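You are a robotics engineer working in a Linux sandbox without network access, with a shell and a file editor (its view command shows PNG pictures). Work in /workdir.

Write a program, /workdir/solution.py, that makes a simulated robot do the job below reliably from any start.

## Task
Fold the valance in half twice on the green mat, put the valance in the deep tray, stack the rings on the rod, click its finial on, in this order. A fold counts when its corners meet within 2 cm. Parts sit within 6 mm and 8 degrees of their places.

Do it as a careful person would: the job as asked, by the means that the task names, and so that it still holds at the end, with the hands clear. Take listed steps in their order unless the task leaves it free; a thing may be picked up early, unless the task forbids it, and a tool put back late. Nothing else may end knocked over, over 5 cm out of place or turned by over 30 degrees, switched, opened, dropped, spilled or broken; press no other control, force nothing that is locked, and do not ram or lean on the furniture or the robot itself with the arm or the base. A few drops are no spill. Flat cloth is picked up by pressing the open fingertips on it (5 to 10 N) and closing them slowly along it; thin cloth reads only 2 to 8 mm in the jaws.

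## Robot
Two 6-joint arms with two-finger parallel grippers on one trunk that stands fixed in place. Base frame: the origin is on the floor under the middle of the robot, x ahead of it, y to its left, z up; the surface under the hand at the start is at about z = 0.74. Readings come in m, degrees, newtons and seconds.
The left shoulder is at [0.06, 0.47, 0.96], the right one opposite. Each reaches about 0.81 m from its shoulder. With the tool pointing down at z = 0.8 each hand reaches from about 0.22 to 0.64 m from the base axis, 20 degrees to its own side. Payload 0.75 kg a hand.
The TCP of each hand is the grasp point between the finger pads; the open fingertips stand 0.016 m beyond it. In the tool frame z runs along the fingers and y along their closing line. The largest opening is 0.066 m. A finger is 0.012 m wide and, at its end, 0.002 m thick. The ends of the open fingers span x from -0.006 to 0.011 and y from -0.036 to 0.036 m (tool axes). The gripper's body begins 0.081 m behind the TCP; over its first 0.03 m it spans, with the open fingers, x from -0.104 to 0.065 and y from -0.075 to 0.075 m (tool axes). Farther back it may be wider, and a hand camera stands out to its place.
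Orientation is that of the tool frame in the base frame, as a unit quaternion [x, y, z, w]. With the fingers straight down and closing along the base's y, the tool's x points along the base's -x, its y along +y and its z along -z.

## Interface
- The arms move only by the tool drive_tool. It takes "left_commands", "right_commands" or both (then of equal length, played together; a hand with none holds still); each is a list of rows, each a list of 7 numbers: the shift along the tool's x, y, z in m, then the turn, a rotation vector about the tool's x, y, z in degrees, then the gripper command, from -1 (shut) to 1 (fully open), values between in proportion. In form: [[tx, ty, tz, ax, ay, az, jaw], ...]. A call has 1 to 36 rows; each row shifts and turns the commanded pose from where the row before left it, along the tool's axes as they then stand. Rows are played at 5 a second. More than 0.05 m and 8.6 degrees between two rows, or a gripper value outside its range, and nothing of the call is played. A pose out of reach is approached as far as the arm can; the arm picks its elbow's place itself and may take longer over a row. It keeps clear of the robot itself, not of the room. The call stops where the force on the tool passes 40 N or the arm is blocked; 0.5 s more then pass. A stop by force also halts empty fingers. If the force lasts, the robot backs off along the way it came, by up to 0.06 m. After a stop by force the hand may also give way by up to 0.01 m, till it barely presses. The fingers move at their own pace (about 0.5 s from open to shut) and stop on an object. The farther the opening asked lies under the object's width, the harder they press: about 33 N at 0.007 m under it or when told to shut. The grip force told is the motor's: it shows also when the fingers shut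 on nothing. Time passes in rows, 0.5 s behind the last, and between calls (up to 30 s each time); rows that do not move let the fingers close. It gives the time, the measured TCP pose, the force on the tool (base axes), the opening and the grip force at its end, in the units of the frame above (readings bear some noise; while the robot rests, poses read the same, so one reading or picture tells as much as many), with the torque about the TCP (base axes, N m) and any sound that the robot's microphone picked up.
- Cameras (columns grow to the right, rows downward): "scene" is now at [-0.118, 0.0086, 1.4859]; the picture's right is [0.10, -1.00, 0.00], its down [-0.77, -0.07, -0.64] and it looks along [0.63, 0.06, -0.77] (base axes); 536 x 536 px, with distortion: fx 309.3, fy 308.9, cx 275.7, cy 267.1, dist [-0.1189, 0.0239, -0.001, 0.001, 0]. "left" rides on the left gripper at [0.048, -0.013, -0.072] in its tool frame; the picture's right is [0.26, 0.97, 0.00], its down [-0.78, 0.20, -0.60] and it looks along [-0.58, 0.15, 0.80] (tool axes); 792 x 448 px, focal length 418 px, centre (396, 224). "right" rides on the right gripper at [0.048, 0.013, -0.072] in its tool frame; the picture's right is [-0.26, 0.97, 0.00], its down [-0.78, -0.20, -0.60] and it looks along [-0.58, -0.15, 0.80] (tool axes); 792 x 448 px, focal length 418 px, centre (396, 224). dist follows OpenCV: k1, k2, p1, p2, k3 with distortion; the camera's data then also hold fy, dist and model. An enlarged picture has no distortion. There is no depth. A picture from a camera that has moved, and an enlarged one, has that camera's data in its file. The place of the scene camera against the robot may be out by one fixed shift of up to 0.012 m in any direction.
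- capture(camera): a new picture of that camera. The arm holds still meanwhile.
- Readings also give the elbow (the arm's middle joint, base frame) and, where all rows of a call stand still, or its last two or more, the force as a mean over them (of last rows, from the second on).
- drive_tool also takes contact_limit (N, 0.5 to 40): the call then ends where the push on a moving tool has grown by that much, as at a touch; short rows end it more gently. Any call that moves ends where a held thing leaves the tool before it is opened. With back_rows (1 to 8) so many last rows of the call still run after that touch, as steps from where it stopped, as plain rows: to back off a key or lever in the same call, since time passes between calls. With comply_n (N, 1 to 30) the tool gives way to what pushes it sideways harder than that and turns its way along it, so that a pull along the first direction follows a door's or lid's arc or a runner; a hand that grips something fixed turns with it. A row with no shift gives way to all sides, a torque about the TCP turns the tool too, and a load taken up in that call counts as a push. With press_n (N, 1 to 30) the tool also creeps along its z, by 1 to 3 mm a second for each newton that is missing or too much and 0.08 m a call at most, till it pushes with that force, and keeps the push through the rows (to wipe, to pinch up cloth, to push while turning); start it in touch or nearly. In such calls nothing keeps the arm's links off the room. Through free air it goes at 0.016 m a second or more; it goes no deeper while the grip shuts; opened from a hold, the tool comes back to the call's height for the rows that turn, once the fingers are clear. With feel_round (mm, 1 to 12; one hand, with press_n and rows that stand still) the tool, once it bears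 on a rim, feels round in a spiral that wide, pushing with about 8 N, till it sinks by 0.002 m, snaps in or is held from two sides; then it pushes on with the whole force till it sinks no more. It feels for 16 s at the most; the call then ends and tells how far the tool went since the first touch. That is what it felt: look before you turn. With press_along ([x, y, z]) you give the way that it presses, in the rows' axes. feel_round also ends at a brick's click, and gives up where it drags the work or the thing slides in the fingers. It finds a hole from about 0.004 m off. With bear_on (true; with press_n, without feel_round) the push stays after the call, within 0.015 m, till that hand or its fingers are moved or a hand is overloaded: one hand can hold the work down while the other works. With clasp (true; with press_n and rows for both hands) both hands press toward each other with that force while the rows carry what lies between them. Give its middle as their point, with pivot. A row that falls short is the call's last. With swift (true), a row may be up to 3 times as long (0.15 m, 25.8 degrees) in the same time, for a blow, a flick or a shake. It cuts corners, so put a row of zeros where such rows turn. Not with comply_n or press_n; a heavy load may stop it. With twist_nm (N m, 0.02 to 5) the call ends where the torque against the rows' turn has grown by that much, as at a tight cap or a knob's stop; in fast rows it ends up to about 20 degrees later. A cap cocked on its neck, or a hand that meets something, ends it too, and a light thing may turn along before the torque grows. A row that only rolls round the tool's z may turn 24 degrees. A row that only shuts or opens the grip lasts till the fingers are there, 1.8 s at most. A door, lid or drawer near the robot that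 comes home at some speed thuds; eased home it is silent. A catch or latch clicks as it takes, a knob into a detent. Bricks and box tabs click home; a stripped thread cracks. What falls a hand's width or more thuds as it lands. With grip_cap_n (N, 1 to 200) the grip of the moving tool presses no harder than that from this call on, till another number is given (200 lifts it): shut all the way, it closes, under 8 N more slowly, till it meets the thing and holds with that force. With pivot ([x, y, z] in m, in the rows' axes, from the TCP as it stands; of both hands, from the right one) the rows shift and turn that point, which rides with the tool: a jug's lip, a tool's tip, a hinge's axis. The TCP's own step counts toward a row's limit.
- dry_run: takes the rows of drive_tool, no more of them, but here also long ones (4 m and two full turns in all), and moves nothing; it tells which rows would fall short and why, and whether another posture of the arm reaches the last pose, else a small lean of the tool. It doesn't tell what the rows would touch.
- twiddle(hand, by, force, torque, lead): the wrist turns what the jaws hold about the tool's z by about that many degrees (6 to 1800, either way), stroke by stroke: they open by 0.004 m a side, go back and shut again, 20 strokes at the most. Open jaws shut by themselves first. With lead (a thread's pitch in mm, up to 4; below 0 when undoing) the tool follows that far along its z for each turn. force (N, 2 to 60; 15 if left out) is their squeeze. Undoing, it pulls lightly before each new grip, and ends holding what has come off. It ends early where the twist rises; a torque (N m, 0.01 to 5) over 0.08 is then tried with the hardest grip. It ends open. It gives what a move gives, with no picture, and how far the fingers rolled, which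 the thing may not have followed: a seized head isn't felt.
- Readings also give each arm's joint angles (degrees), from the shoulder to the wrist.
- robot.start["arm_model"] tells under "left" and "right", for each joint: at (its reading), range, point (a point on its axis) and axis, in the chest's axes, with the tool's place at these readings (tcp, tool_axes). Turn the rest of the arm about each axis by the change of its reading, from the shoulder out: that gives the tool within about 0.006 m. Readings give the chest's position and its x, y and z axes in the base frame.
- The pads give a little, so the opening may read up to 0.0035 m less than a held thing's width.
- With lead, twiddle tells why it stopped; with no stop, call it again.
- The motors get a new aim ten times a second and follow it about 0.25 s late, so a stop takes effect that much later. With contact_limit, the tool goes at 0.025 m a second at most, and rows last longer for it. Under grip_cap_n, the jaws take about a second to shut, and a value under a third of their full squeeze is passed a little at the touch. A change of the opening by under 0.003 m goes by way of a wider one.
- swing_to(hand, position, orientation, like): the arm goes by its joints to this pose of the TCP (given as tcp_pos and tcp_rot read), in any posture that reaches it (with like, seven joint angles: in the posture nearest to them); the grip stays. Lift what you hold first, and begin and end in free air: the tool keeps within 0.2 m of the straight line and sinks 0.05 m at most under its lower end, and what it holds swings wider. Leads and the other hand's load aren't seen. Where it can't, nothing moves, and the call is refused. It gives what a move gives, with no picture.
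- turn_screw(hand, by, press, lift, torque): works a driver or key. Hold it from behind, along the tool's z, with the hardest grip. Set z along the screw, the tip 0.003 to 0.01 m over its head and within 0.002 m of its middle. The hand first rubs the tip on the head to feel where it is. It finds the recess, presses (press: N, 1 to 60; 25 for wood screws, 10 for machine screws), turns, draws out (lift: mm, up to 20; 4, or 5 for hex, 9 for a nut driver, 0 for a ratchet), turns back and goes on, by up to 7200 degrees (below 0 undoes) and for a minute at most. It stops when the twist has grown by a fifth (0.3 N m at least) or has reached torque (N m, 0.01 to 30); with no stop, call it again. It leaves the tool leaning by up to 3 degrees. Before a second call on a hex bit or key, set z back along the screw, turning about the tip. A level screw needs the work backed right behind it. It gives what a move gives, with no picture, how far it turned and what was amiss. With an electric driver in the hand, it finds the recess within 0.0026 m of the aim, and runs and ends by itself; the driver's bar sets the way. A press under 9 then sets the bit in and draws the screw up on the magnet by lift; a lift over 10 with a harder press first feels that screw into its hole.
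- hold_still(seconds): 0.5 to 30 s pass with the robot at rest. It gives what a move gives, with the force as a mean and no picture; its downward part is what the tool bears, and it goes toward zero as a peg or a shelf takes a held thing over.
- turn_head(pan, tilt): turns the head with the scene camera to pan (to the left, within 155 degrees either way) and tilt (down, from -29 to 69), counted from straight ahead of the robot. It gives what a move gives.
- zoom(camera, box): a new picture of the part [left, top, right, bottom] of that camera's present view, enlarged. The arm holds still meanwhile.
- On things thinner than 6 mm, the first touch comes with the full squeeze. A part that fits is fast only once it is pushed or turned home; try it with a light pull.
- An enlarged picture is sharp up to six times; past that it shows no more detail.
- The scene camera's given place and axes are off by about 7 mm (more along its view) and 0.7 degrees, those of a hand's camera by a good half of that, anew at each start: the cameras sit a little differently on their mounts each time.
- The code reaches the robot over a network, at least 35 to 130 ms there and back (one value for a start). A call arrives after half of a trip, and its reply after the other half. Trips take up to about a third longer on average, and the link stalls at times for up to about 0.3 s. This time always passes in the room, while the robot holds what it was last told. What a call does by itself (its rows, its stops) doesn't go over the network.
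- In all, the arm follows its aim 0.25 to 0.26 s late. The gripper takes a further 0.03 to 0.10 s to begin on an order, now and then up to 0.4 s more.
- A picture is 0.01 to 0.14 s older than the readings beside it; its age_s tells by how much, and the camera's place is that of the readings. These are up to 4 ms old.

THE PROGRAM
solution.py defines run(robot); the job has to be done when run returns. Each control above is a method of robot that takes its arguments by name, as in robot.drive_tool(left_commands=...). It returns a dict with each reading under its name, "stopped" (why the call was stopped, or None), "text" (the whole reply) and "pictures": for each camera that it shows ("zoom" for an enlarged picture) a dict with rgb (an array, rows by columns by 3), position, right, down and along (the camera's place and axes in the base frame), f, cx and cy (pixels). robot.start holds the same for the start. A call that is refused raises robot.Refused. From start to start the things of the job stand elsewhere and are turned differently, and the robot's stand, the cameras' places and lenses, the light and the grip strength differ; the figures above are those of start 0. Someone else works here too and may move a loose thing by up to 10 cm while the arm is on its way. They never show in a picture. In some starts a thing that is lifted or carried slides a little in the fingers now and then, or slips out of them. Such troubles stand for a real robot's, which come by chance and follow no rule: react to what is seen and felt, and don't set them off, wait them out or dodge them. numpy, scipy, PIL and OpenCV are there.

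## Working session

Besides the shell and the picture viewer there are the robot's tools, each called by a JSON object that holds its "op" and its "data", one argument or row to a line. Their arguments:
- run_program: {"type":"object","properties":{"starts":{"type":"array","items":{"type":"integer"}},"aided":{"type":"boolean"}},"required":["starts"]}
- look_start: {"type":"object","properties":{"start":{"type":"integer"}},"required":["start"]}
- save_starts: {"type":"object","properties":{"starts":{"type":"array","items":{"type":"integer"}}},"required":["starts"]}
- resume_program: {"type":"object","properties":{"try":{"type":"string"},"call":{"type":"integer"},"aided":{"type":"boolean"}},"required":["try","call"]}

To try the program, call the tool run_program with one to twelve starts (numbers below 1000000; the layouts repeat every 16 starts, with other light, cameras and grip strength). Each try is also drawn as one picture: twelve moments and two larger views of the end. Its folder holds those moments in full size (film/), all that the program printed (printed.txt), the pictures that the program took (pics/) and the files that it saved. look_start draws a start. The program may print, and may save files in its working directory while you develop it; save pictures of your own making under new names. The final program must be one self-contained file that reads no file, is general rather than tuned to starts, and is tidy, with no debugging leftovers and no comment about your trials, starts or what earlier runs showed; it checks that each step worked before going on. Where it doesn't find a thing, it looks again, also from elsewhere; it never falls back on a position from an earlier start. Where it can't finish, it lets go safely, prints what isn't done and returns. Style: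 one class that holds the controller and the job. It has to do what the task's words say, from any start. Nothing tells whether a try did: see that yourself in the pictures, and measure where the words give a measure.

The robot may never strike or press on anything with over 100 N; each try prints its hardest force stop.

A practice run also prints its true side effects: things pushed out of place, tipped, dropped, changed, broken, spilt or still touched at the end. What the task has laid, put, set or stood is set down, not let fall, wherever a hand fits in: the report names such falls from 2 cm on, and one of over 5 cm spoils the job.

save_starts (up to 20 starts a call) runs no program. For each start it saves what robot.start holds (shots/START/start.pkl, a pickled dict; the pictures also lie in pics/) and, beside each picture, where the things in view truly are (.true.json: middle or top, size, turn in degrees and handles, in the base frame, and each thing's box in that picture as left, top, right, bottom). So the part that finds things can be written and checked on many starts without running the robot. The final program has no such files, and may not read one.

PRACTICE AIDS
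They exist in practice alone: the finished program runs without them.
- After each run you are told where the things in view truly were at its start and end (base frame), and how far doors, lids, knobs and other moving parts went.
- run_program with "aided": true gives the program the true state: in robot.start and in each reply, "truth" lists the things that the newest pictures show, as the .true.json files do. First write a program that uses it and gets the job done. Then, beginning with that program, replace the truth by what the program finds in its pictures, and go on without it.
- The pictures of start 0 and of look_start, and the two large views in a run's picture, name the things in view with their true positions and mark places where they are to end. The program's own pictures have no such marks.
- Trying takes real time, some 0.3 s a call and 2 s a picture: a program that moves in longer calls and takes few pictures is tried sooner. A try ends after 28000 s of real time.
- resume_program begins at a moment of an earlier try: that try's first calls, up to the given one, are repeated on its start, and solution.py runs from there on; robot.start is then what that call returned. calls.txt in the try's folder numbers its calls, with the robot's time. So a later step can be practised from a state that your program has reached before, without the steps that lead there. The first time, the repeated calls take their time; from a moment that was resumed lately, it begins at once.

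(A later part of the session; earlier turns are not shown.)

View /workdir/v/m0.png

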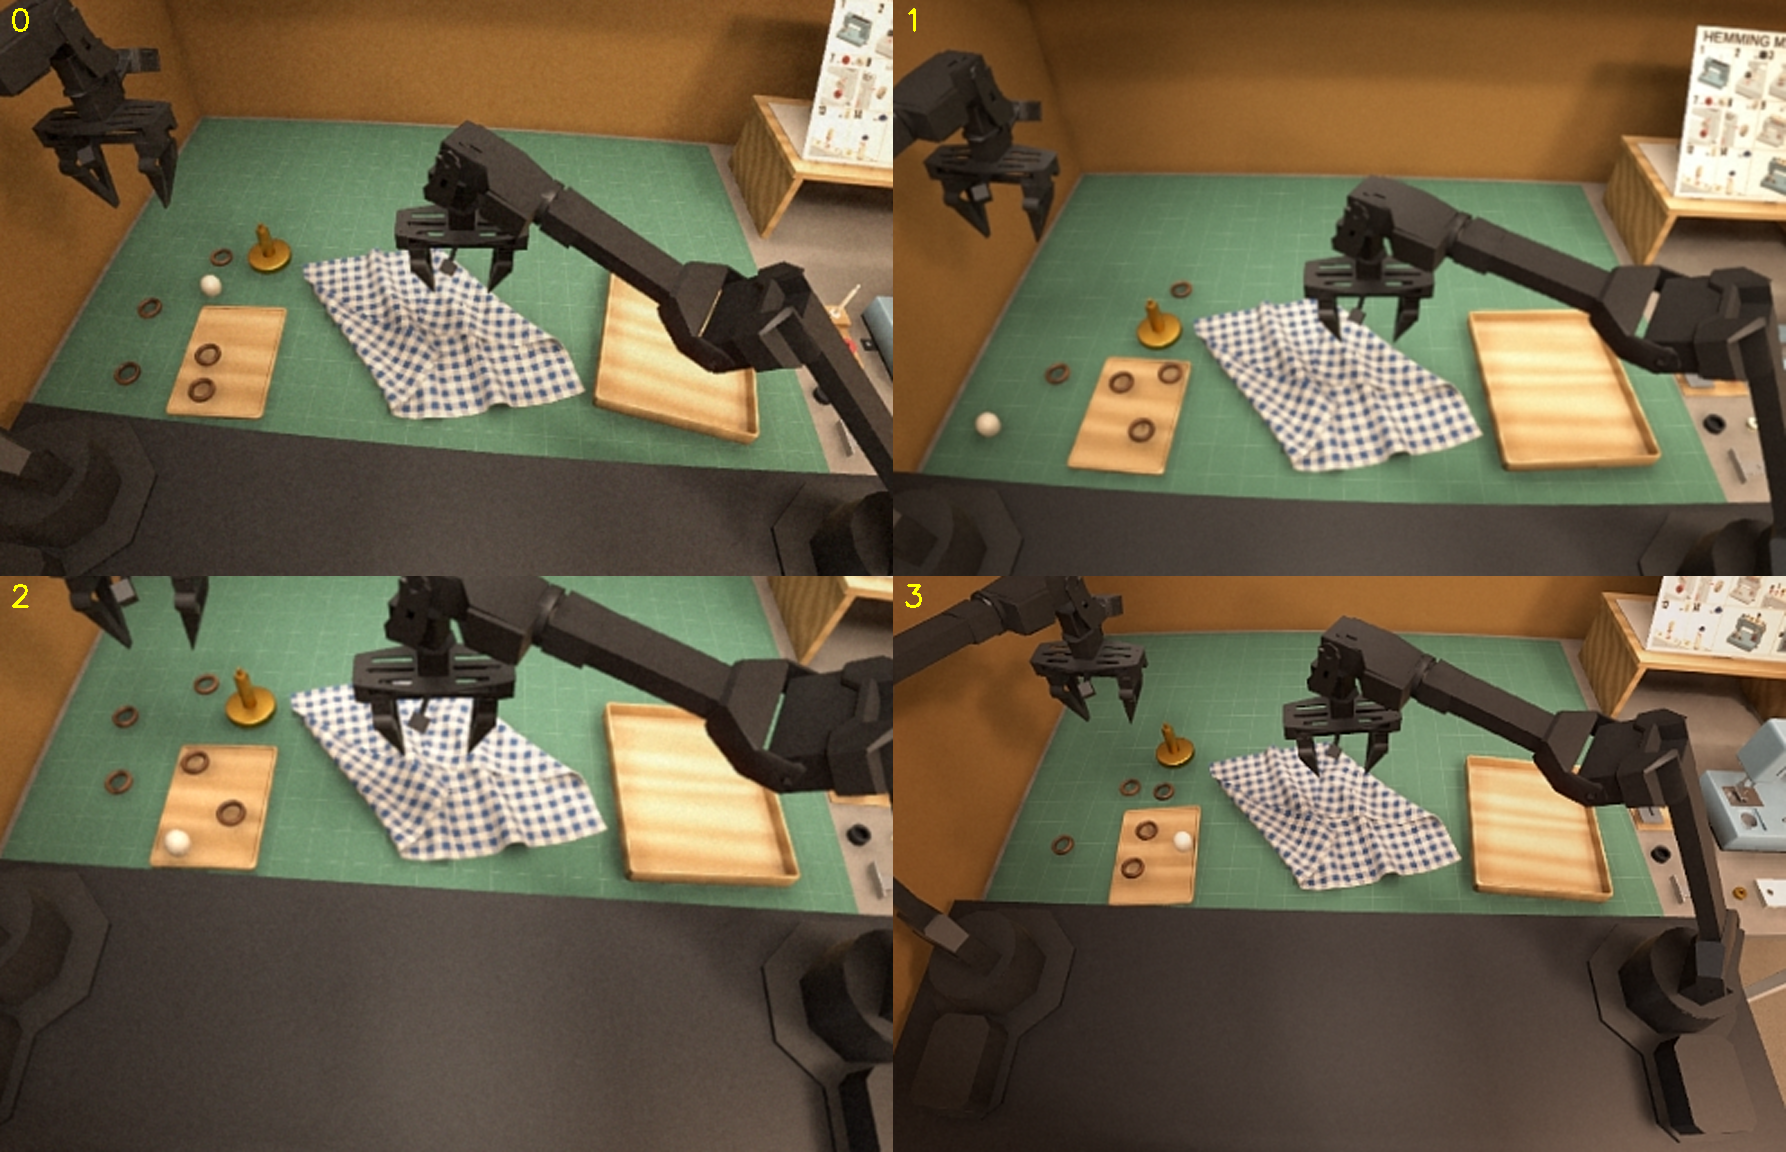

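View /workdir/v/m1.png

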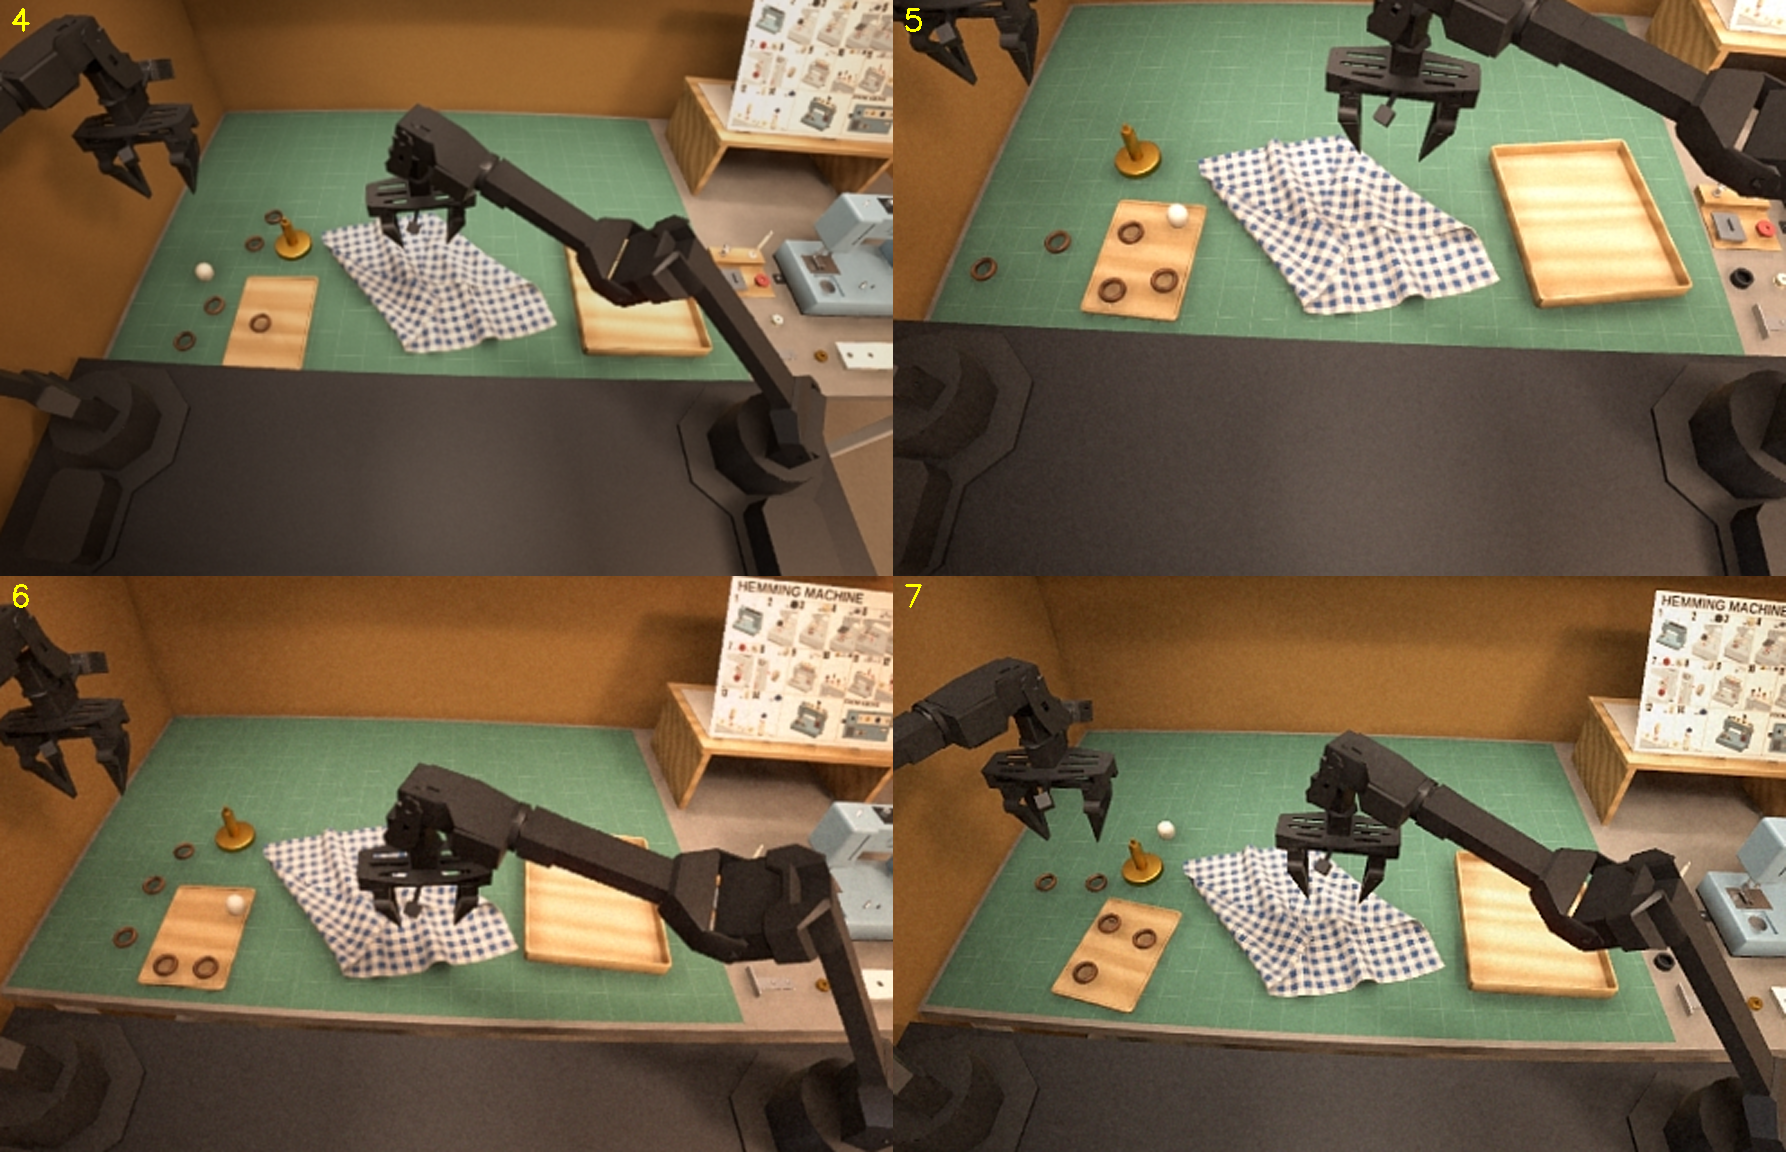

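View /workdir/v/m2.png

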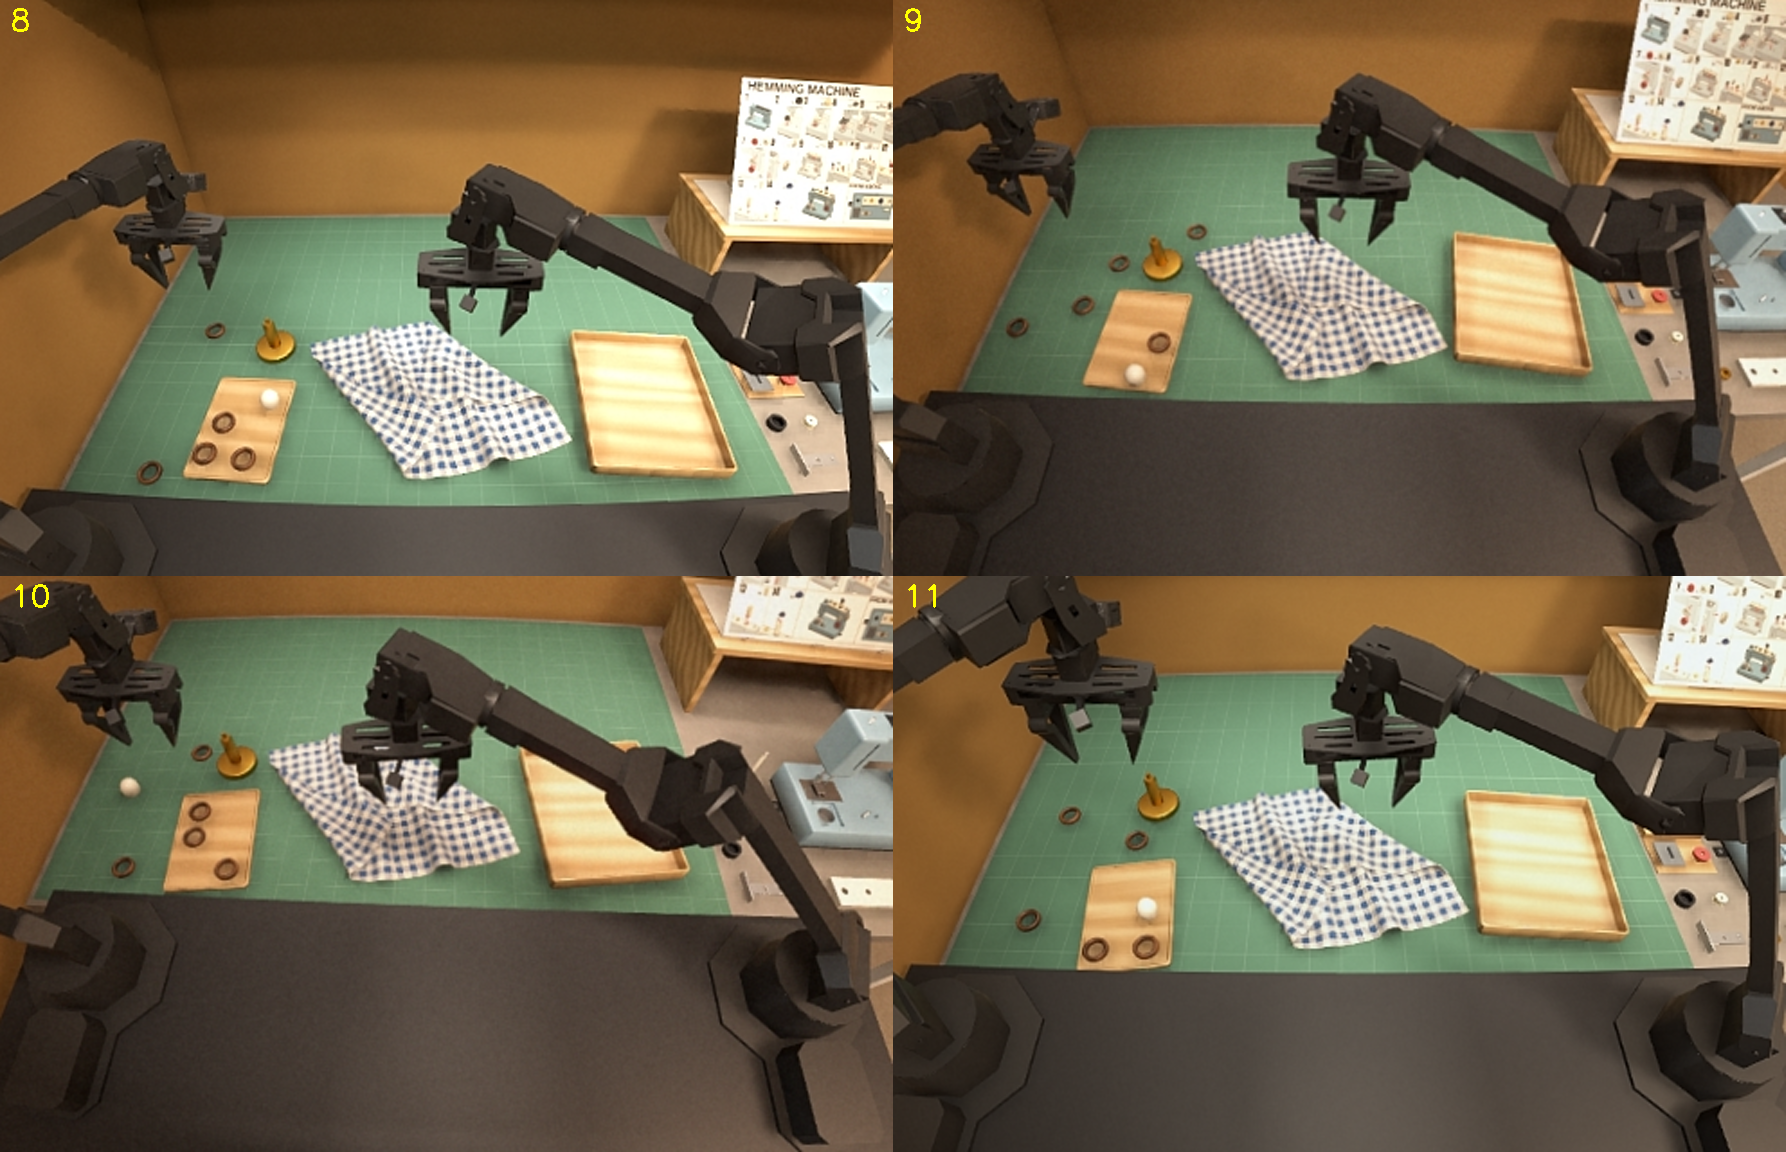

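View /workdir/v/m3.png

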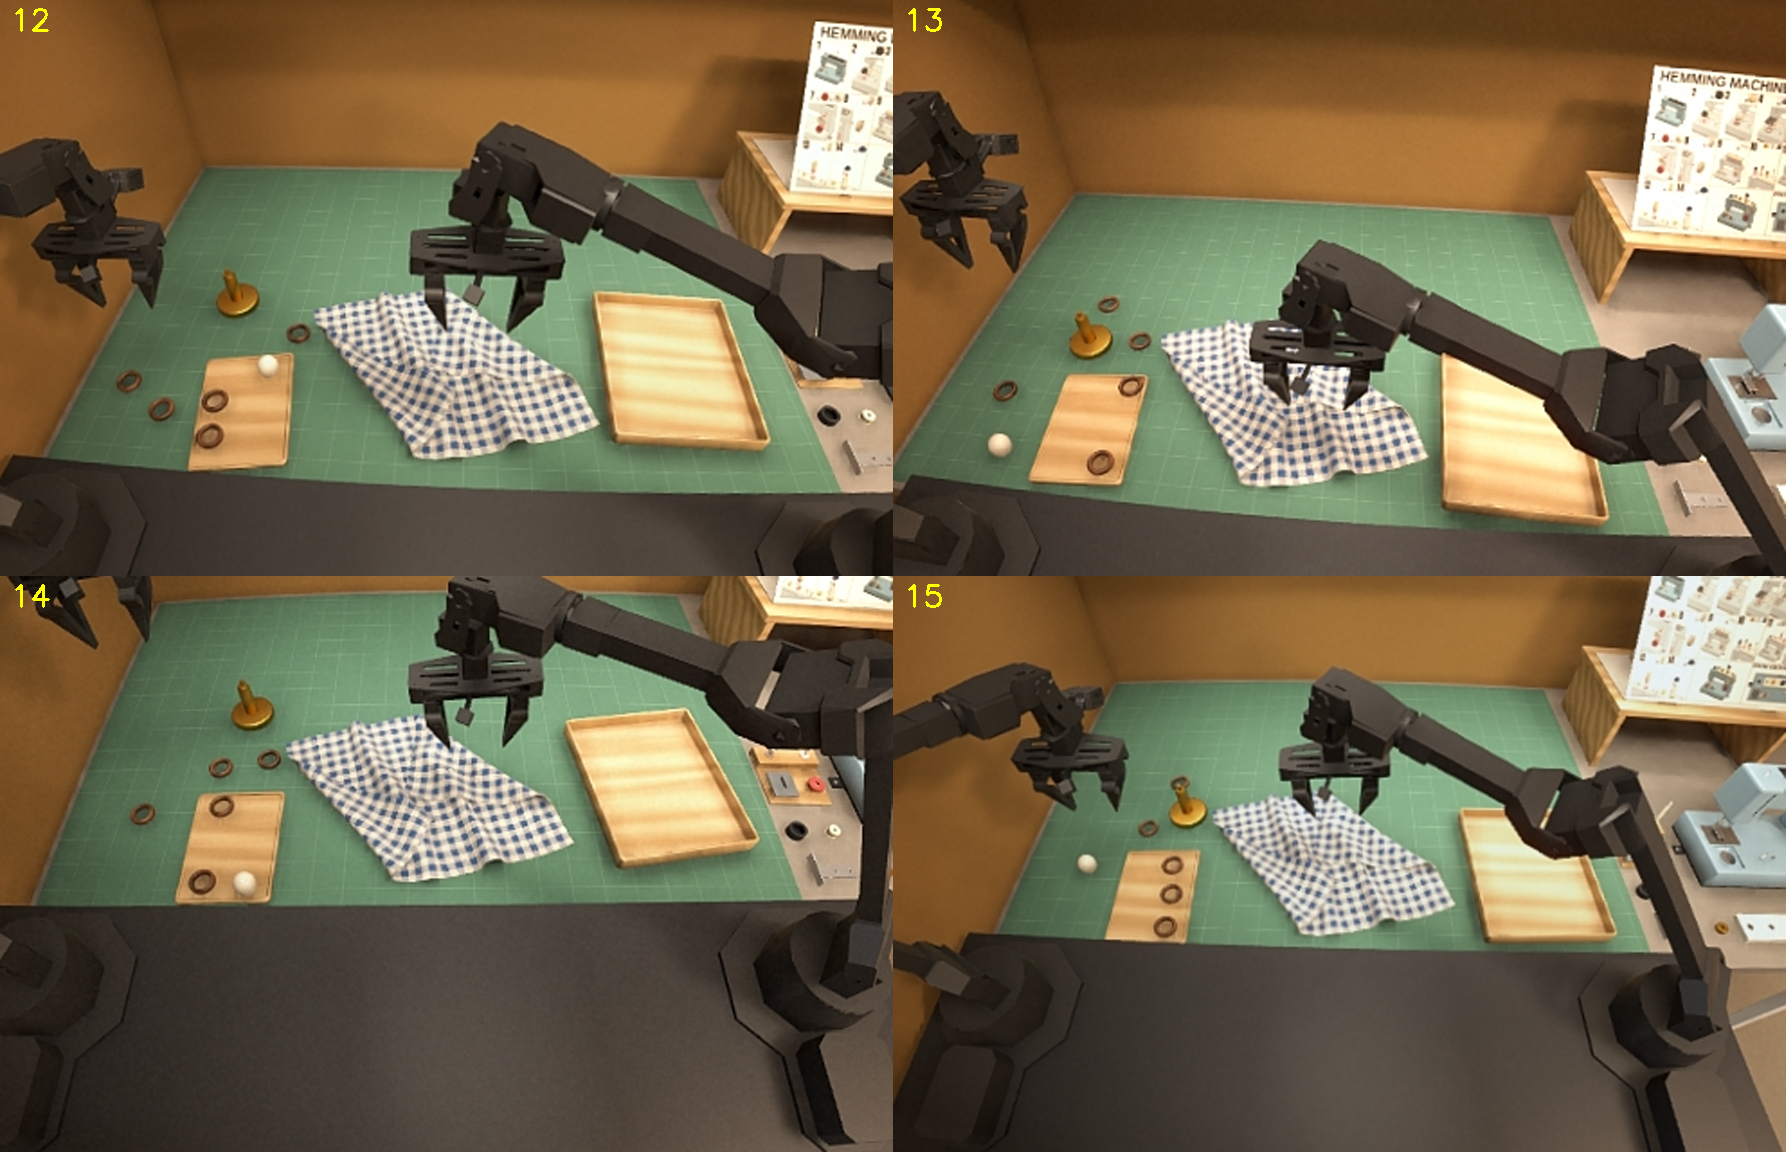

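```bash
cd /workdir; python3 -c "
import json
for s in range(16):
    d=json.load(open(f'shots/{s}/pics/000_scene.true.json'))
    print('==',s)
    for t in d['things']:
        n=t['name']
        if n=='valance': print(' V',t['centre'],t['top_z'],t['lies_open'],t['own_corners'])
        elif n=='curtain ring': print(' r',t['centre'],end='')
        elif n=='order tray': pass
        else: print(' ',n,t.get('centre',t.get('top')),t['size'],t['yaw'],end='|')
    print()
" | cut -c1-700
```

```text
== 0
 V [0.434, 0.061, 0.746] 0.766 0.6 [[0.379, 0.039, 0.742], [0.331, -0.185, 0.745], [0.425, 0.087, 0.754], [0.553, 0.305, 0.742]]
  green mat [0.612, 0.069, 0.74] [1.218, 0.821] -90.0|  curtain ring rod [0.562, 0.37, 0.785] [0.08, 0.08, 0.09] -88.0| r [0.291, 0.534, 0.745] r [0.272, 0.398, 0.75] r [0.337, 0.41, 0.75] r [0.424, 0.552, 0.745] r [0.554, 0.462, 0.745]  ball finial [0.478, 0.454, 0.755] [0.034, 0.034, 0.031] -60.0|  curtain ring tray [0.337, 0.375, 0.744] [0.15, 0.21, 0.009] -87.0|  deep tray [0.427, -0.34, 0.755] [0.24, 0.3, 0.03] -102.0|
== 1
 V [0.434, 0.012, 0.746] 0.766 0.6 [[0.379, -0.011, 0.742], [0.331, -0.234, 0.745], [0.425, 0.038, 0.754], [0.553, 0.255, 0.742]]
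  green mat [0.612, 0.019, 0.74] [1.218, 0.821] -90.0|  curtain ring rod [0.518, 0.31, 0.785] [0.08, 0.08, 0.09] -88.0| r [0.314, 0.292, 0.75] r [0.425, 0.269, 0.75] r [0.402, 0.348, 0.75] r [0.417, 0.468, 0.745] r [0.626, 0.294, 0.745]  ball finial [0.306, 0.545, 0.755] [0.034, 0.034, 0.031] 1.0|  curtain ring tray [0.35, 0.316, 0.744] [0.15, 0.21, 0.009] -91.0|  deep tray [0.424, -0.367, 0.755] [0.24, 0.3, 0.03] -87.0|
== 2
 V [0.434, 0.012, 0.746] 0.766 0.6 [[0.379, -0.011, 0.742], [0.331, -0.234, 0.745], [0.425, 0.038, 0.754], [0.553, 0.255, 0.742]]
  green mat [0.612, 0.019, 0.74] [1.218, 0.821] -90.0|  curtain ring rod [0.515, 0.31, 0.785] [0.08, 0.08, 0.09] -90.0| r [0.314, 0.296, 0.75] r [0.361, 0.484, 0.745] r [0.489, 0.515, 0.745] r [0.4, 0.371, 0.75] r [0.564, 0.398, 0.745]  ball finial [0.256, 0.357, 0.76] [0.034, 0.034, 0.031] 80.0|  curtain ring tray [0.333, 0.324, 0.744] [0.15, 0.21, 0.009] -88.0|  deep tray [0.403, -0.368, 0.755] [0.24, 0.3, 0.03] -88.0|
== 3
 V [0.434, 0.011, 0.746] 0.766 0.6 [[0.379, -0.011, 0.742], [0.331, -0.235, 0.745], [0.425, 0.037, 0.754], [0.553, 0.255, 0.742]]
  green mat [0.612, 0.019, 0.74] [1.218, 0.821] -90.0|  curtain ring rod [0.578, 0.329, 0.785] [0.08, 0.08, 0.09] 2.0| r [0.475, 0.334, 0.745] r [0.293, 0.354, 0.75] r [0.377, 0.345, 0.75] r [0.345, 0.507, 0.745] r [0.486, 0.406, 0.745]  ball finial [0.347, 0.269, 0.76] [0.034, 0.034, 0.031] -165.0|  curtain ring tray [0.328, 0.318, 0.744] [0.15, 0.21, 0.009] -85.0|  deep tray [0.405, -0.377, 0.755] [0.24, 0.3, 0.03] -94.0|
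== 4
 V [0.434, 0.011, 0.746] 0.766 0.6 [[0.379, -0.011, 0.742], [0.331, -0.235, 0.745], [0.425, 0.037, 0.754], [0.553, 0.255, 0.742]]
  green mat [0.612, 0.019, 0.74] [1.218, 0.821] -90.0|  curtain ring rod [0.509, 0.308, 0.785] [0.08, 0.08, 0.09] -93.0| r [0.266, 0.476, 0.745] r [0.514, 0.398, 0.745] r [0.595, 0.374, 0.745] r [0.309, 0.332, 0.75] r [0.349, 0.44, 0.745]  ball finial [0.427, 0.483, 0.755] [0.034, 0.034, 0.031] 74.0|  curtain ring tray [0.319, 0.312, 0.744] [0.15, 0.21, 0.009] -89.0|
== 5
 V [0.434, 0.011, 0.746] 0.766 0.6 [[0.379, -0.011, 0.742], [0.331, -0.235, 0.745], [0.425, 0.037, 0.754], [0.553, 0.255, 0.742]]
  green mat [0.612, 0.019, 0.74] [1.218, 0.821] -90.0|  curtain ring rod [0.546, 0.359, 0.785] [0.08, 0.08, 0.09] -87.0| r [0.371, 0.455, 0.745] r [0.284, 0.34, 0.75] r [0.39, 0.335, 0.75] r [0.304, 0.263, 0.75] r [0.316, 0.565, 0.745]  ball finial [0.418, 0.263, 0.76] [0.034, 0.034, 0.031] -94.0|  curtain ring tray [0.349, 0.303, 0.744] [0.15, 0.21, 0.009] -94.0|  deep tray [0.449, -0.38, 0.755] [0.24, 0.3, 0.03] -82.0|
== 6
 V [0.483, 0.112, 0.746] 0.766 0.6 [[0.429, 0.089, 0.742], [0.381, -0.134, 0.745], [0.475, 0.138, 0.754], [0.603, 0.356, 0.742]]
  green mat [0.662, 0.119, 0.74] [1.218, 0.821] -90.0|  curtain ring rod [0.617, 0.416, 0.785] [0.08, 0.08, 0.09] -116.0| r [0.31, 0.45, 0.75] r [0.484, 0.541, 0.745] r [0.311, 0.38, 0.75] r [0.363, 0.548, 0.745] r [0.575, 0.513, 0.745]  ball finial [0.436, 0.362, 0.76] [0.034, 0.034, 0.031] -115.0|  curtain ring tray [0.38, 0.415, 0.744] [0.15, 0.21, 0.009] -90.0|  deep tray [0.496, -0.274, 0.755] [0.24, 0.3, 0.03] -95.0|
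== 7
 V [0.484, 0.061, 0.746] 0.766 0.6 [[0.429, 0.039, 0.742], [0.381, -0.185, 0.745], [0.475, 0.087, 0.754], [0.603, 0.305, 0.742]]
  green mat [0.662, 0.069, 0.74] [1.218, 0.821] -90.0|  curtain ring rod [0.572, 0.378, 0.785] [0.08, 0.08, 0.09] -83.0| r [0.331, 0.412, 0.75] r [0.531, 0.566, 0.745] r [0.535, 0.462, 0.745] r [0.406, 0.329, 0.75] r [0.435, 0.403, 0.75]  ball finial [0.68, 0.358, 0.755] [0.034, 0.034, 0.031] -26.0|  curtain ring tray [0.381, 0.369, 0.744] [0.15, 0.21, 0.009] -101.0|  deep tray [0.481, -0.342, 0.755] [0.24, 0.3, 0.03] -92.0|
== 8
 V [0.434, 0.011, 0.746] 0.766 0.6 [[0.379, -0.011, 0.742], [0.331, -0.235, 0.745], [0.425, 0.037, 0.754], [0.553, 0.255, 0.742]]
  green mat [0.612, 0.019, 0.74] [1.218, 0.821] -90.0|  curtain ring rod [0.54, 0.323, 0.785] [0.08, 0.08, 0.09] 154.0| r [0.257, 0.482, 0.745] r [0.287, 0.323, 0.75] r [0.357, 0.378, 0.75] r [0.295, 0.394, 0.75] r [0.587, 0.468, 0.745]  ball finial [0.404, 0.302, 0.76] [0.034, 0.034, 0.031] -78.0|  curtain ring tray [0.354, 0.343, 0.744] [0.15, 0.21, 0.009] -92.0|  deep tray [0.408, -0.383, 0.755] [0.24, 0.3, 0.03] -94.0|
== 9
 V [0.434, 0.012, 0.746] 0.766 0.6 [[0.379, -0.011, 0.742], [0.331, -0.234, 0.745], [0.425, 0.038, 0.754], [0.553, 0.255, 0.742]]
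  green mat [0.612, 0.019, 0.74] [1.218, 0.821] -90.0|  curtain ring rod [0.514, 0.314, 0.785] [0.08, 0.08, 0.09] -89.0| r [0.412, 0.452, 0.745] r [0.328, 0.283, 0.75] r [0.358, 0.569, 0.745] r [0.52, 0.408, 0.745] r [0.613, 0.26, 0.745]  ball finial [0.257, 0.308, 0.76] [0.034, 0.034, 0.031] -91.0|  curtain ring tray [0.341, 0.322, 0.744] [0.15, 0.21, 0.009] -94.0|  deep tray [0.433, -0.38, 0.755] [0.24, 0.3, 0.03] -98.0|
== 10
 V [0.433, 0.112, 0.746] 0.766 0.6 [[0.379, 0.089, 0.742], [0.331, -0.134, 0.745], [0.425, 0.138, 0.754], [0.553, 0.355, 0.742]]
  green mat [0.612, 0.119, 0.74] [1.218, 0.821] -90.0|  curtain ring rod [0.515, 0.41, 0.785] [0.08, 0.08, 0.09] -90.0| r [0.393, 0.452, 0.75] r [0.272, 0.369, 0.75] r [0.336, 0.447, 0.75] r [0.271, 0.567, 0.745] r [0.544, 0.495, 0.745]  ball finial [0.446, 0.615, 0.755] [0.034, 0.034, 0.031] -19.0|  curtain ring tray [0.338, 0.412, 0.744] [0.15, 0.21, 0.009] -84.0|  deep tray [0.423, -0.28, 0.755] [0.24, 0.3, 0.03] -83.0|
== 11
 V [0.434, 0.011, 0.746] 0.766 0.6 [[0.379, -0.011, 0.742], [0.331, -0.235, 0.745], [0.425, 0.037, 0.754], [0.553, 0.255, 0.742]]
  green mat [0.612, 0.019, 0.74] [1.218, 0.821] -90.0|  curtain ring rod [0.569, 0.324, 0.785] [0.08, 0.08, 0.09] 2.0| r [0.308, 0.503, 0.745] r [0.259, 0.285, 0.75] r [0.252, 0.367, 0.75] r [0.482, 0.349, 0.745] r [0.546, 0.498, 0.745]  ball finial [0.325, 0.295, 0.76] [0.034, 0.034, 0.031] -115.0|  curtain ring tray [0.324, 0.329, 0.744] [0.15, 0.21, 0.009] -83.0|  deep tray [0.428, -0.372, 0.755] [0.24, 0.3, 0.03] -94.0|
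== 12
 V [0.434, 0.011, 0.746] 0.766 0.6 [[0.379, -0.011, 0.742], [0.331, -0.235, 0.745], [0.425, 0.037, 0.754], [0.553, 0.255, 0.742]]
  green mat [0.612, 0.019, 0.74] [1.218, 0.821] -90.0|  curtain ring rod [0.564, 0.403, 0.785] [0.08, 0.08, 0.09] -23.0| r [0.34, 0.377, 0.75] r [0.371, 0.544, 0.745] r [0.493, 0.271, 0.745] r [0.276, 0.366, 0.75] r [0.32, 0.465, 0.745]  ball finial [0.408, 0.304, 0.76] [0.034, 0.034, 0.031] -81.0|  curtain ring tray [0.331, 0.327, 0.744] [0.15, 0.21, 0.009] -81.0|
== 13
 V [0.434, 0.111, 0.746] 0.766 0.6 [[0.379, 0.089, 0.742], [0.331, -0.135, 0.745], [0.425, 0.137, 0.754], [0.553, 0.355, 0.742]]
  green mat [0.612, 0.119, 0.74] [1.218, 0.821] -90.0|  curtain ring rod [0.517, 0.483, 0.785] [0.08, 0.08, 0.09] -1.0| r [0.392, 0.601, 0.745] r [0.273, 0.375, 0.75] r [0.422, 0.373, 0.75] r [0.622, 0.487, 0.745] r [0.531, 0.391, 0.745]  ball finial [0.282, 0.552, 0.755] [0.034, 0.034, 0.031] -98.0|  curtain ring tray [0.34, 0.415, 0.744] [0.15, 0.21, 0.009] -85.0|  deep tray [0.385, -0.279, 0.755] [0.24, 0.3, 0.03] -94.0|
== 14
 V [0.434, 0.011, 0.746] 0.766 0.6 [[0.379, -0.011, 0.742], [0.331, -0.235, 0.745], [0.425, 0.037, 0.754], [0.553, 0.255, 0.742]]
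  green mat [0.612, 0.019, 0.74] [1.218, 0.821] -90.0|  curtain ring rod [0.626, 0.327, 0.785] [0.08, 0.08, 0.09] -22.0| r [0.261, 0.346, 0.75] r [0.406, 0.343, 0.75] r [0.512, 0.278, 0.745] r [0.495, 0.364, 0.745] r [0.397, 0.484, 0.745]  ball finial [0.253, 0.275, 0.76] [0.034, 0.034, 0.031] 163.0|  curtain ring tray [0.331, 0.313, 0.744] [0.15, 0.21, 0.009] -89.0|  deep tray [0.446, -0.391, 0.755] [0.24, 0.3, 0.03] -81.0|
== 15
 V [0.415, 0.013, 0.746] 0.766 0.6 [[0.36, -0.009, 0.742], [0.313, -0.233, 0.745], [0.407, 0.04, 0.755], [0.532, 0.258, 0.742]]
  green mat [0.612, 0.019, 0.74] [1.218, 0.821] -90.0|  curtain ring rod [0.521, 0.307, 0.785] [0.08, 0.08, 0.09] -87.0| r [0.317, 0.298, 0.75] r [0.247, 0.295, 0.75] r [0.382, 0.31, 0.75] r [0.479, 0.386, 0.745] r [0.613, 0.345, 0.745]  ball finial [0.379, 0.488, 0.755] [0.034, 0.034, 0.031] -105.0|  curtain ring tray [0.315, 0.333, 0.744] [0.15, 0.21, 0.009] -88.0|  deep tray [0.387, -0.39, 0.755] [0.24, 0.3, 0.03] -88.0|
```

```bash
cd /workdir; cat > base.py <<'EOF'
import numpy as np, cv2, pickle, time
from scipy.spatial.transform import Rotation as Rot
np.set_printoptions(precision=4, suppress=True, linewidth=160)
def down(yaw=0., pitch=0.):
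    "fingers down, yawed about base z; pitch>0 leans the fingertips forward"
    return Rot.from_euler('z', yaw, degrees=True)*Rot.from_euler('y', 180-pitch, degrees=True)
class B:
    def __init__(s, robot):
        s.r=robot; s.last=robot.start; s.n=0
        s.cmd={h:s.meas(h) for h in ('left','right')}
        s.jaw={h:1. for h in ('left','right')}
    def meas(s,h):
        return np.array(s.last[h+'_tcp_pos']), Rot.from_quat(s.last[h+'_tcp_rot'])
    def rows(s,h,p,R,n,jaw):
        p0,R0=s.cmd[h]; out=[]; rv=(R0.inv()*R).as_rotvec()
        for i in range(n):
            Ri=R0*Rot.from_rotvec(rv*i/n)
            out.append([*Ri.inv().apply((p-p0)/n), *np.degrees(rv/n), jaw])
        return [[float(x) for x in r] for r in out]
    def go(s, step=0.04, ang=8, hold=0, **t):
        kw={k:t.pop(k) for k in list(t) if k not in ('left','right')}
        n=1
        for h,(p,R,j) in t.items():
            p0,R0=s.cmd[h]
            n=max(n,int(np.ceil(np.linalg.norm(np.array(p)-p0)/step)),int(np.ceil(np.degrees((R0.inv()*R).magnitude())/ang)))
        for h,(p,R,j) in t.items():
            kw[h+'_commands']=s.rows(h,np.array(p,float),R,n,j)+[[0,0,0,0,0,0,j]]*hold
            s.cmd[h]=(np.array(p,float),R); s.jaw[h]=j
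        t0=time.time()
        s.last=s.r.drive_tool(**kw)
        for h in t:
            p,R=s.meas(h)
            print(f't={s.last["t"]:.1f} real={time.time()-t0:.1f}',h,'cmd',s.cmd[h][0],'err',(p-s.cmd[h][0])*1000,np.degrees((R*s.cmd[h][1].inv()).as_rotvec()),'F',s.last[h+'_contact_force'],'gap',s.last[h+'_finger_gap'],s.last['stopped'],list(s.last.get('pictures',{})))
        return s.last
    def save(s,name,obj):
        pickle.dump(obj,open(name+'.pkl','wb'))
EOF
cat base.py > solution.py; cat >> solution.py <<'EOF'
def run(robot):
    b=B(robot)
    r=b.go(left=([0.25,0.47,1.1],down(0),1),right=([0.25,-0.45,1.1],down(0),1))
    print(r['text']); print(r.keys())
    t0=time.time()
    r=robot.capture(camera='scene'); print(r['text'],time.time()-t0); b.save('scene',r)
    for i,box in enumerate([[200,220,380,350],[205,230,295,320],[280,250,370,340],[230,260,320,350],[140,205,220,285],[100,250,200,350]]):
        r=robot.zoom(camera='scene',box=box); b.save(f'z{i}',r)
    print(r['text'],{k:(v if k!='rgb' else v.shape) for k,v in r['pictures']['zoom'].items()})
    b.go(left=([0.45,0.42,0.90],down(0),1))
    r=robot.capture(camera='left'); b.save('l0',r)
    b.go(left=([0.45,0.42,0.90],down(0),1),hold=3)
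    b.go(left=([0.42,0.42,0.80],down(0,45),1))
    r=robot.capture(camera='left'); b.save('l1',r)
    b.go(left=([0.42,0.42,0.95],down(0,0),1))
    b.go(left=([0.25,0.47,1.1],down(0),1))
    b.go(right=([0.35,0.0,0.95],down(30),1))
    r=robot.capture(camera='right'); b.save('r0',r)
    r=robot.turn_head(pan=60,tilt=30); print(r['text'])
    r=robot.capture(camera='scene')
    r=robot.turn_head(pan=-50,tilt=40)
    r=robot.capture(camera='scene')
EOF
```

```text
(no output)
```

{"op": "run_program", "data": {
  "starts": [0],
  "aided": true
}}

```text
start 0: the program ran to its end; ended at 21 s after 21 calls; force stops 0; side effects: none; picture: runs/002_start0/film.png
truly, at the start (base frame, m): valance middle [0.434, 0.061, 0.746], its own corners [[0.379, 0.039, 0.742], [0.331, -0.185, 0.745], [0.425, 0.087, 0.754], [0.553, 0.305, 0.742]], 60% lying open; green mat top [0.612, 0.069, 0.74], turned -90.0 degrees; order tray top [0.427, -0.34, 0.745], turned -102.0 degrees; curtain ring rod middle [0.562, 0.37, 0.785], turned -88.0 degrees; curtain ring middle [0.291, 0.534, 0.745], turned 118.0 degrees; curtain ring middle [0.272, 0.398, 0.75], turned 27.0 degrees; curtain ring middle [0.337, 0.41, 0.75], turned -87.0 degrees; curtain ring middle [0.424, 0.552, 0.745], turned 167.0 degrees; curtain ring middle [0.554, 0.462, 0.745], turned -69.0 degrees; ball finial middle [0.478, 0.454, 0.755], turned -60.0 degrees; curtain ring tray middle [0.337, 0.375, 0.744], turned -87.0 degrees; deep tray middle [0.427, -0.34, 0.755], turned -102.0 degrees
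truly, at the end (base frame, m): valance middle [0.434, 0.061, 0.746], its own corners [[0.379, 0.039, 0.742], [0.331, -0.185, 0.745], [0.425, 0.087, 0.754], [0.553, 0.305, 0.742]], 60% lying open; green mat top [0.612, 0.069, 0.74], turned -90.0 degrees; order tray top [0.427, -0.34, 0.745], turned -102.0 degrees; curtain ring rod middle [0.562, 0.37, 0.785], turned -88.0 degrees; curtain ring middle [0.291, 0.534, 0.745], turned 118.0 degrees; curtain ring middle [0.272, 0.398, 0.75], turned 27.0 degrees; curtain ring middle [0.337, 0.41, 0.75], turned -87.0 degrees; curtain ring middle [0.424, 0.552, 0.745], turned 167.0 degrees; curtain ring middle [0.554, 0.462, 0.745], turned -69.0 degrees; ball finial middle [0.478, 0.454, 0.755], turned -60.0 degrees; deep tray middle [0.427, -0.34, 0.755], turned -102.0 degrees; curtain ring tray middle [0.337, 0.375, 0.744], turned -87.0 degrees
.0, -180.0]
chest position: [-0.0001, -0.0001, 0.9598]
chest axes: [[1.0, 0.0, 0.0], [0.0, 1.0, 0.0], [0.0, 0.0, 1.0]]
head pan, tilt: [5.5, 50.5]
dict_keys(['stopped', 'text', 't', 'left_tcp_pos', 'left_tcp_rot', 'left_contact_force', 'left_ft_torque', 'left_finger_gap', 'left_grasp_force', 'left_joint angles', 'left_elbow', 'right_tcp_pos', 'right_tcp_rot', 'right_contact_force', 'right_ft_torque', 'right_finger_gap', 'right_grasp_force', 'right_joint angles', 'right_elbow', "left joints allow a turn about the tool's z of", "right joints allow a turn about the tool's z of", 'chest position', 'chest axes', 'head pan, tilt', 'truth', 'pictures'])
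taken 1.2496922016143799
4.94 times; it has an f, cx and cy of its own {'position': array([-0.1181,  0.0086,  1.4859]), 'right': array([ 0.0956, -0.9954,  0.    ]), 'down': array([-0.7683, -0.0738, -0.6359]), 'along': array([ 0.6329,  0.0608, -0.7718]), 'f': 1526.6, 'cx': 912.6, 'cy': 95.9, 'age_s': 0.104, 'rgb': (536, 536, 3)}
t=6.0 real=2.5 left cmd [0.45 0.42 0.9 ] err [-3.7  1.  -0.5] [-0.1146  0.3438  0.2292] F [-1.0, 0.0, -0.5] gap 0.0659 None []
t=7.4 real=1.3 left cmd [0.45 0.42 0.9 ] err [-2.8  0.8 -1.4] [-0.1146  0.3438  0.2292] F [-1.7, 0.1, 0.1] gap 0.0659 None []
t=9.1 real=1.9 left cmd [0.42 0.42 0.8 ] err [12.2  0.6 32. ] [-0.238  14.0376  0.2744] F [0.7, 0.3, -0.6] gap 0.0659 None []
t=11.3 real=2.8 left cmd [0.42 0.42 0.95] err [44.3 -1.6 24.9] [ 0.1148 13.7811 -0.1148] F [-1.6, 0.0, 0.3] gap 0.0659 None []
t=13.1 real=2.1 left cmd [0.25 0.47 1.1 ] err [89.4 -1.4 57.7] [-0.2298 14.5911 -0.1149] F [0.3, -0.5, -0.4] gap 0.0659 None []
t=16.2 real=3.7 right cmd [0.35 0.   0.95] err [-0.8 -4.4  5.1] [ 0.2511 -0.0514 -0.5654] F [-1.9, -2.6, -0.6] gap 0.0659 None []
t: 18.0
left_tcp_pos: [0.3388, 0.469, 1.1593]
left_tcp_rot: [0.001, 0.992, -0.002, -0.126]
left_contact_force: [0.8, -0.4, -1.2]
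left_ft_torque: [0.03, -0.02, 0.02]
left_finger_gap: 0.0659
left_grasp_force: 0.0
left_joint angles: [0.0, -3.2, 0.0, 75.8, 0.3, 122.0, 0.0]
left_elbow: [0.1029, 0.4699, 1.2629]
right_tcp_pos: [0.3497, -0.0035, 0.9555]
right_tcp_rot: [-0.254, 0.967, 0.003, 0.001]
right_contact_force: [-2.7, -3.3, -0.6]
right_ft_torque: [0.04, 0.02, 0.0]
right_finger_gap: 0.0659
right_grasp_force: 0.0
right_joint angles: [58.1, 43.2, 0.0, 43.5, 0.2, 93.1, 28.5]
right_elbow: [0.191, -0.2589, 1.1378]
chest position: [-0.0001, -0.0001, 0.9598]
chest axes: [[1.0, 0.0, 0.0], [0.0, 1.0, 0.0], [0.0, 0.0, 1.0]]
head pan, tilt: [60.0, 29.9]
```

```bash
cd /workdir; ls -R runs/002_start0 | head -80; cat runs/002_start0/calls.txt; head -30 runs/002_start0/printed.txt
```

```text
runs/002_start0:
calls.txt
film
film.png
l0.pkl
l1.pkl
pics
printed.txt
r0.pkl
scene.pkl
solution.py
z0.pkl
z1.pkl
z2.pkl
z3.pkl
z4.pkl
z5.pkl

runs/002_start0/film:
00_0s.png
01_3s.png
02_3s.png
03_9s.png
04_9s.png
05_16s.png
06_16s.png
07_18s.png
08_18s.png
09_21s.png
10_21s.png
11_21s.png

runs/002_start0/pics:
000_left.json
000_left.png
000_right.json
000_right.png
000_scene.json
000_scene.png
002_scene.json
002_scene.png
003_zoom.json
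003_zoom.png
004_zoom.json
004_zoom.png
005_zoom.json
005_zoom.png
006_zoom.json
006_zoom.png
007_zoom.json
007_zoom.png
008_zoom.json
008_zoom.png
010_left.json
010_left.png
014_left.json
014_left.png
019_right.json
019_right.png
021_scene.json
021_scene.png
023_scene.json
023_scene.png
1 3.4 s drive_tool
2 3.5 s capture
3 3.5 s zoom
4 3.6 s zoom
5 3.7 s zoom
6 3.7 s zoom
7 3.8 s zoom
8 3.8 s zoom
9 6.0 s drive_tool
10 6.1 s capture
11 7.4 s drive_tool
12 9.1 s drive_tool
13 9.2 s capture
14 11.3 s drive_tool
15 13.1 s drive_tool
16 16.2 s drive_tool
17 16.3 s capture
18 18.0 s turn_head
19 18.0 s capture
20 20.4 s turn_head
21 20.5 s capture
t=3.4 real=3.9 left cmd [0.25 0.47 1.1 ] err [ 1.9 -2.8  1. ] [-0.3438 -0.3438  0.1146] F [0.4, -0.5, 1.4] gap 0.0659 None []
t=3.4 real=3.9 right cmd [ 0.25 -0.45  1.1 ] err [-0.4 -1.2 -2.2] [ 1.1459 -0.2292  0.1146] F [0.7, 1.3, -0.5] gap 0.0659 None []
t: 3.4
left_tcp_pos: [0.2519, 0.4672, 1.101]
left_tcp_rot: [-0.001, 1.0, -0.003, 0.003]
left_contact_force: [0.4, -0.5, 1.4]
left_ft_torque: [-0.02, -0.01, 0.04]
left_finger_gap: 0.0659
left_grasp_force: 0.1
left_joint angles: [0.5, -31.2, 0.0, 111.0, 0.3, 99.9, 0.7]
left_elbow: [-0.0452, 0.471, 1.2471]
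right_tcp_pos: [0.2496, -0.4512, 1.0978]
right_tcp_rot: [-0.001, 1.0, 0.01, 0.002]
right_contact_force: [0.7, 1.3, -0.5]
right_ft_torque: [-0.06, -0.05, -0.07]
right_finger_gap: 0.0659
right_grasp_force: 0.1
right_joint angles: [4.4, -31.5, 0.0, 111.8, 1.2, 99.5, 4.5]
right_elbow: [-0.0449, -0.4779, 1.247]
left joints allow a turn about the tool's z of: [170.0, -170.0]
right joints allow a turn about the tool's z of: [170.0, -180.0]
chest position: [-0.0001, -0.0001, 0.9598]
chest axes: [[1.0, 0.0, 0.0], [0.0, 1.0, 0.0], [0.0, 0.0, 1.0]]
head pan, tilt: [5.5, 50.5]
dict_keys(['stopped', 'text', 't', 'left_tcp_pos', 'left_tcp_rot', 'left_contact_force', 'left_ft_torque', 'left_finger_gap', 'left_grasp_force', 'left_joint angles', 'left_elbow', 'right_tcp_pos', 'right_tcp_rot', 'right_contact_force', 'right_ft_torque', 'right_finger_gap', 'right_grasp_force', 'right_joint angles', 'right_elbow', "left joints allow a turn about the tool's z of", "right joints allow a turn about the tool's z of", 'chest position', 'chest axes', 'head pan, tilt', 'truth', 'pictures'])
taken 1.2496922016143799
4.94 times; it has an f, cx and cy of its own {'position': array([-0.1181,  0.0086,  1.4859]), 'right': array([ 0.0956, -0.9954,  0.    ]), 'down': array([-0.7683, -0.0738, -0.6359]), 'along': array([ 0.6329,  0.0608, -0.7718]), 'f': 1526.6, 'cx': 912.6, 'cy': 95.9, 'age_s': 0.104, 'rgb': (536, 536, 3)}
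t=6.0 real=2.5 left cmd [0.45 0.42 0.9 ] err [-3.7  1.  -0.5] [-0.1146  0.3438  0.2292] F [-1.0, 0.0, -0.5] gap 0.0659 None []
t=7.4 real=1.3 left cmd [0.45 0.42 0.9 ] err [-2.8  0.8 -1.4] [-0.1146  0.3438  0.2292] F [-1.7, 0.1, 0.1] gap 0.0659 None []
t=9.1 real=1.9 left cmd [0.42 0.42 0.8 ] err [12.2  0.6 32. ] [-0.238  14.0376  0.2744] F [0.7, 0.3, -0.6] gap 0.0659 None []
```

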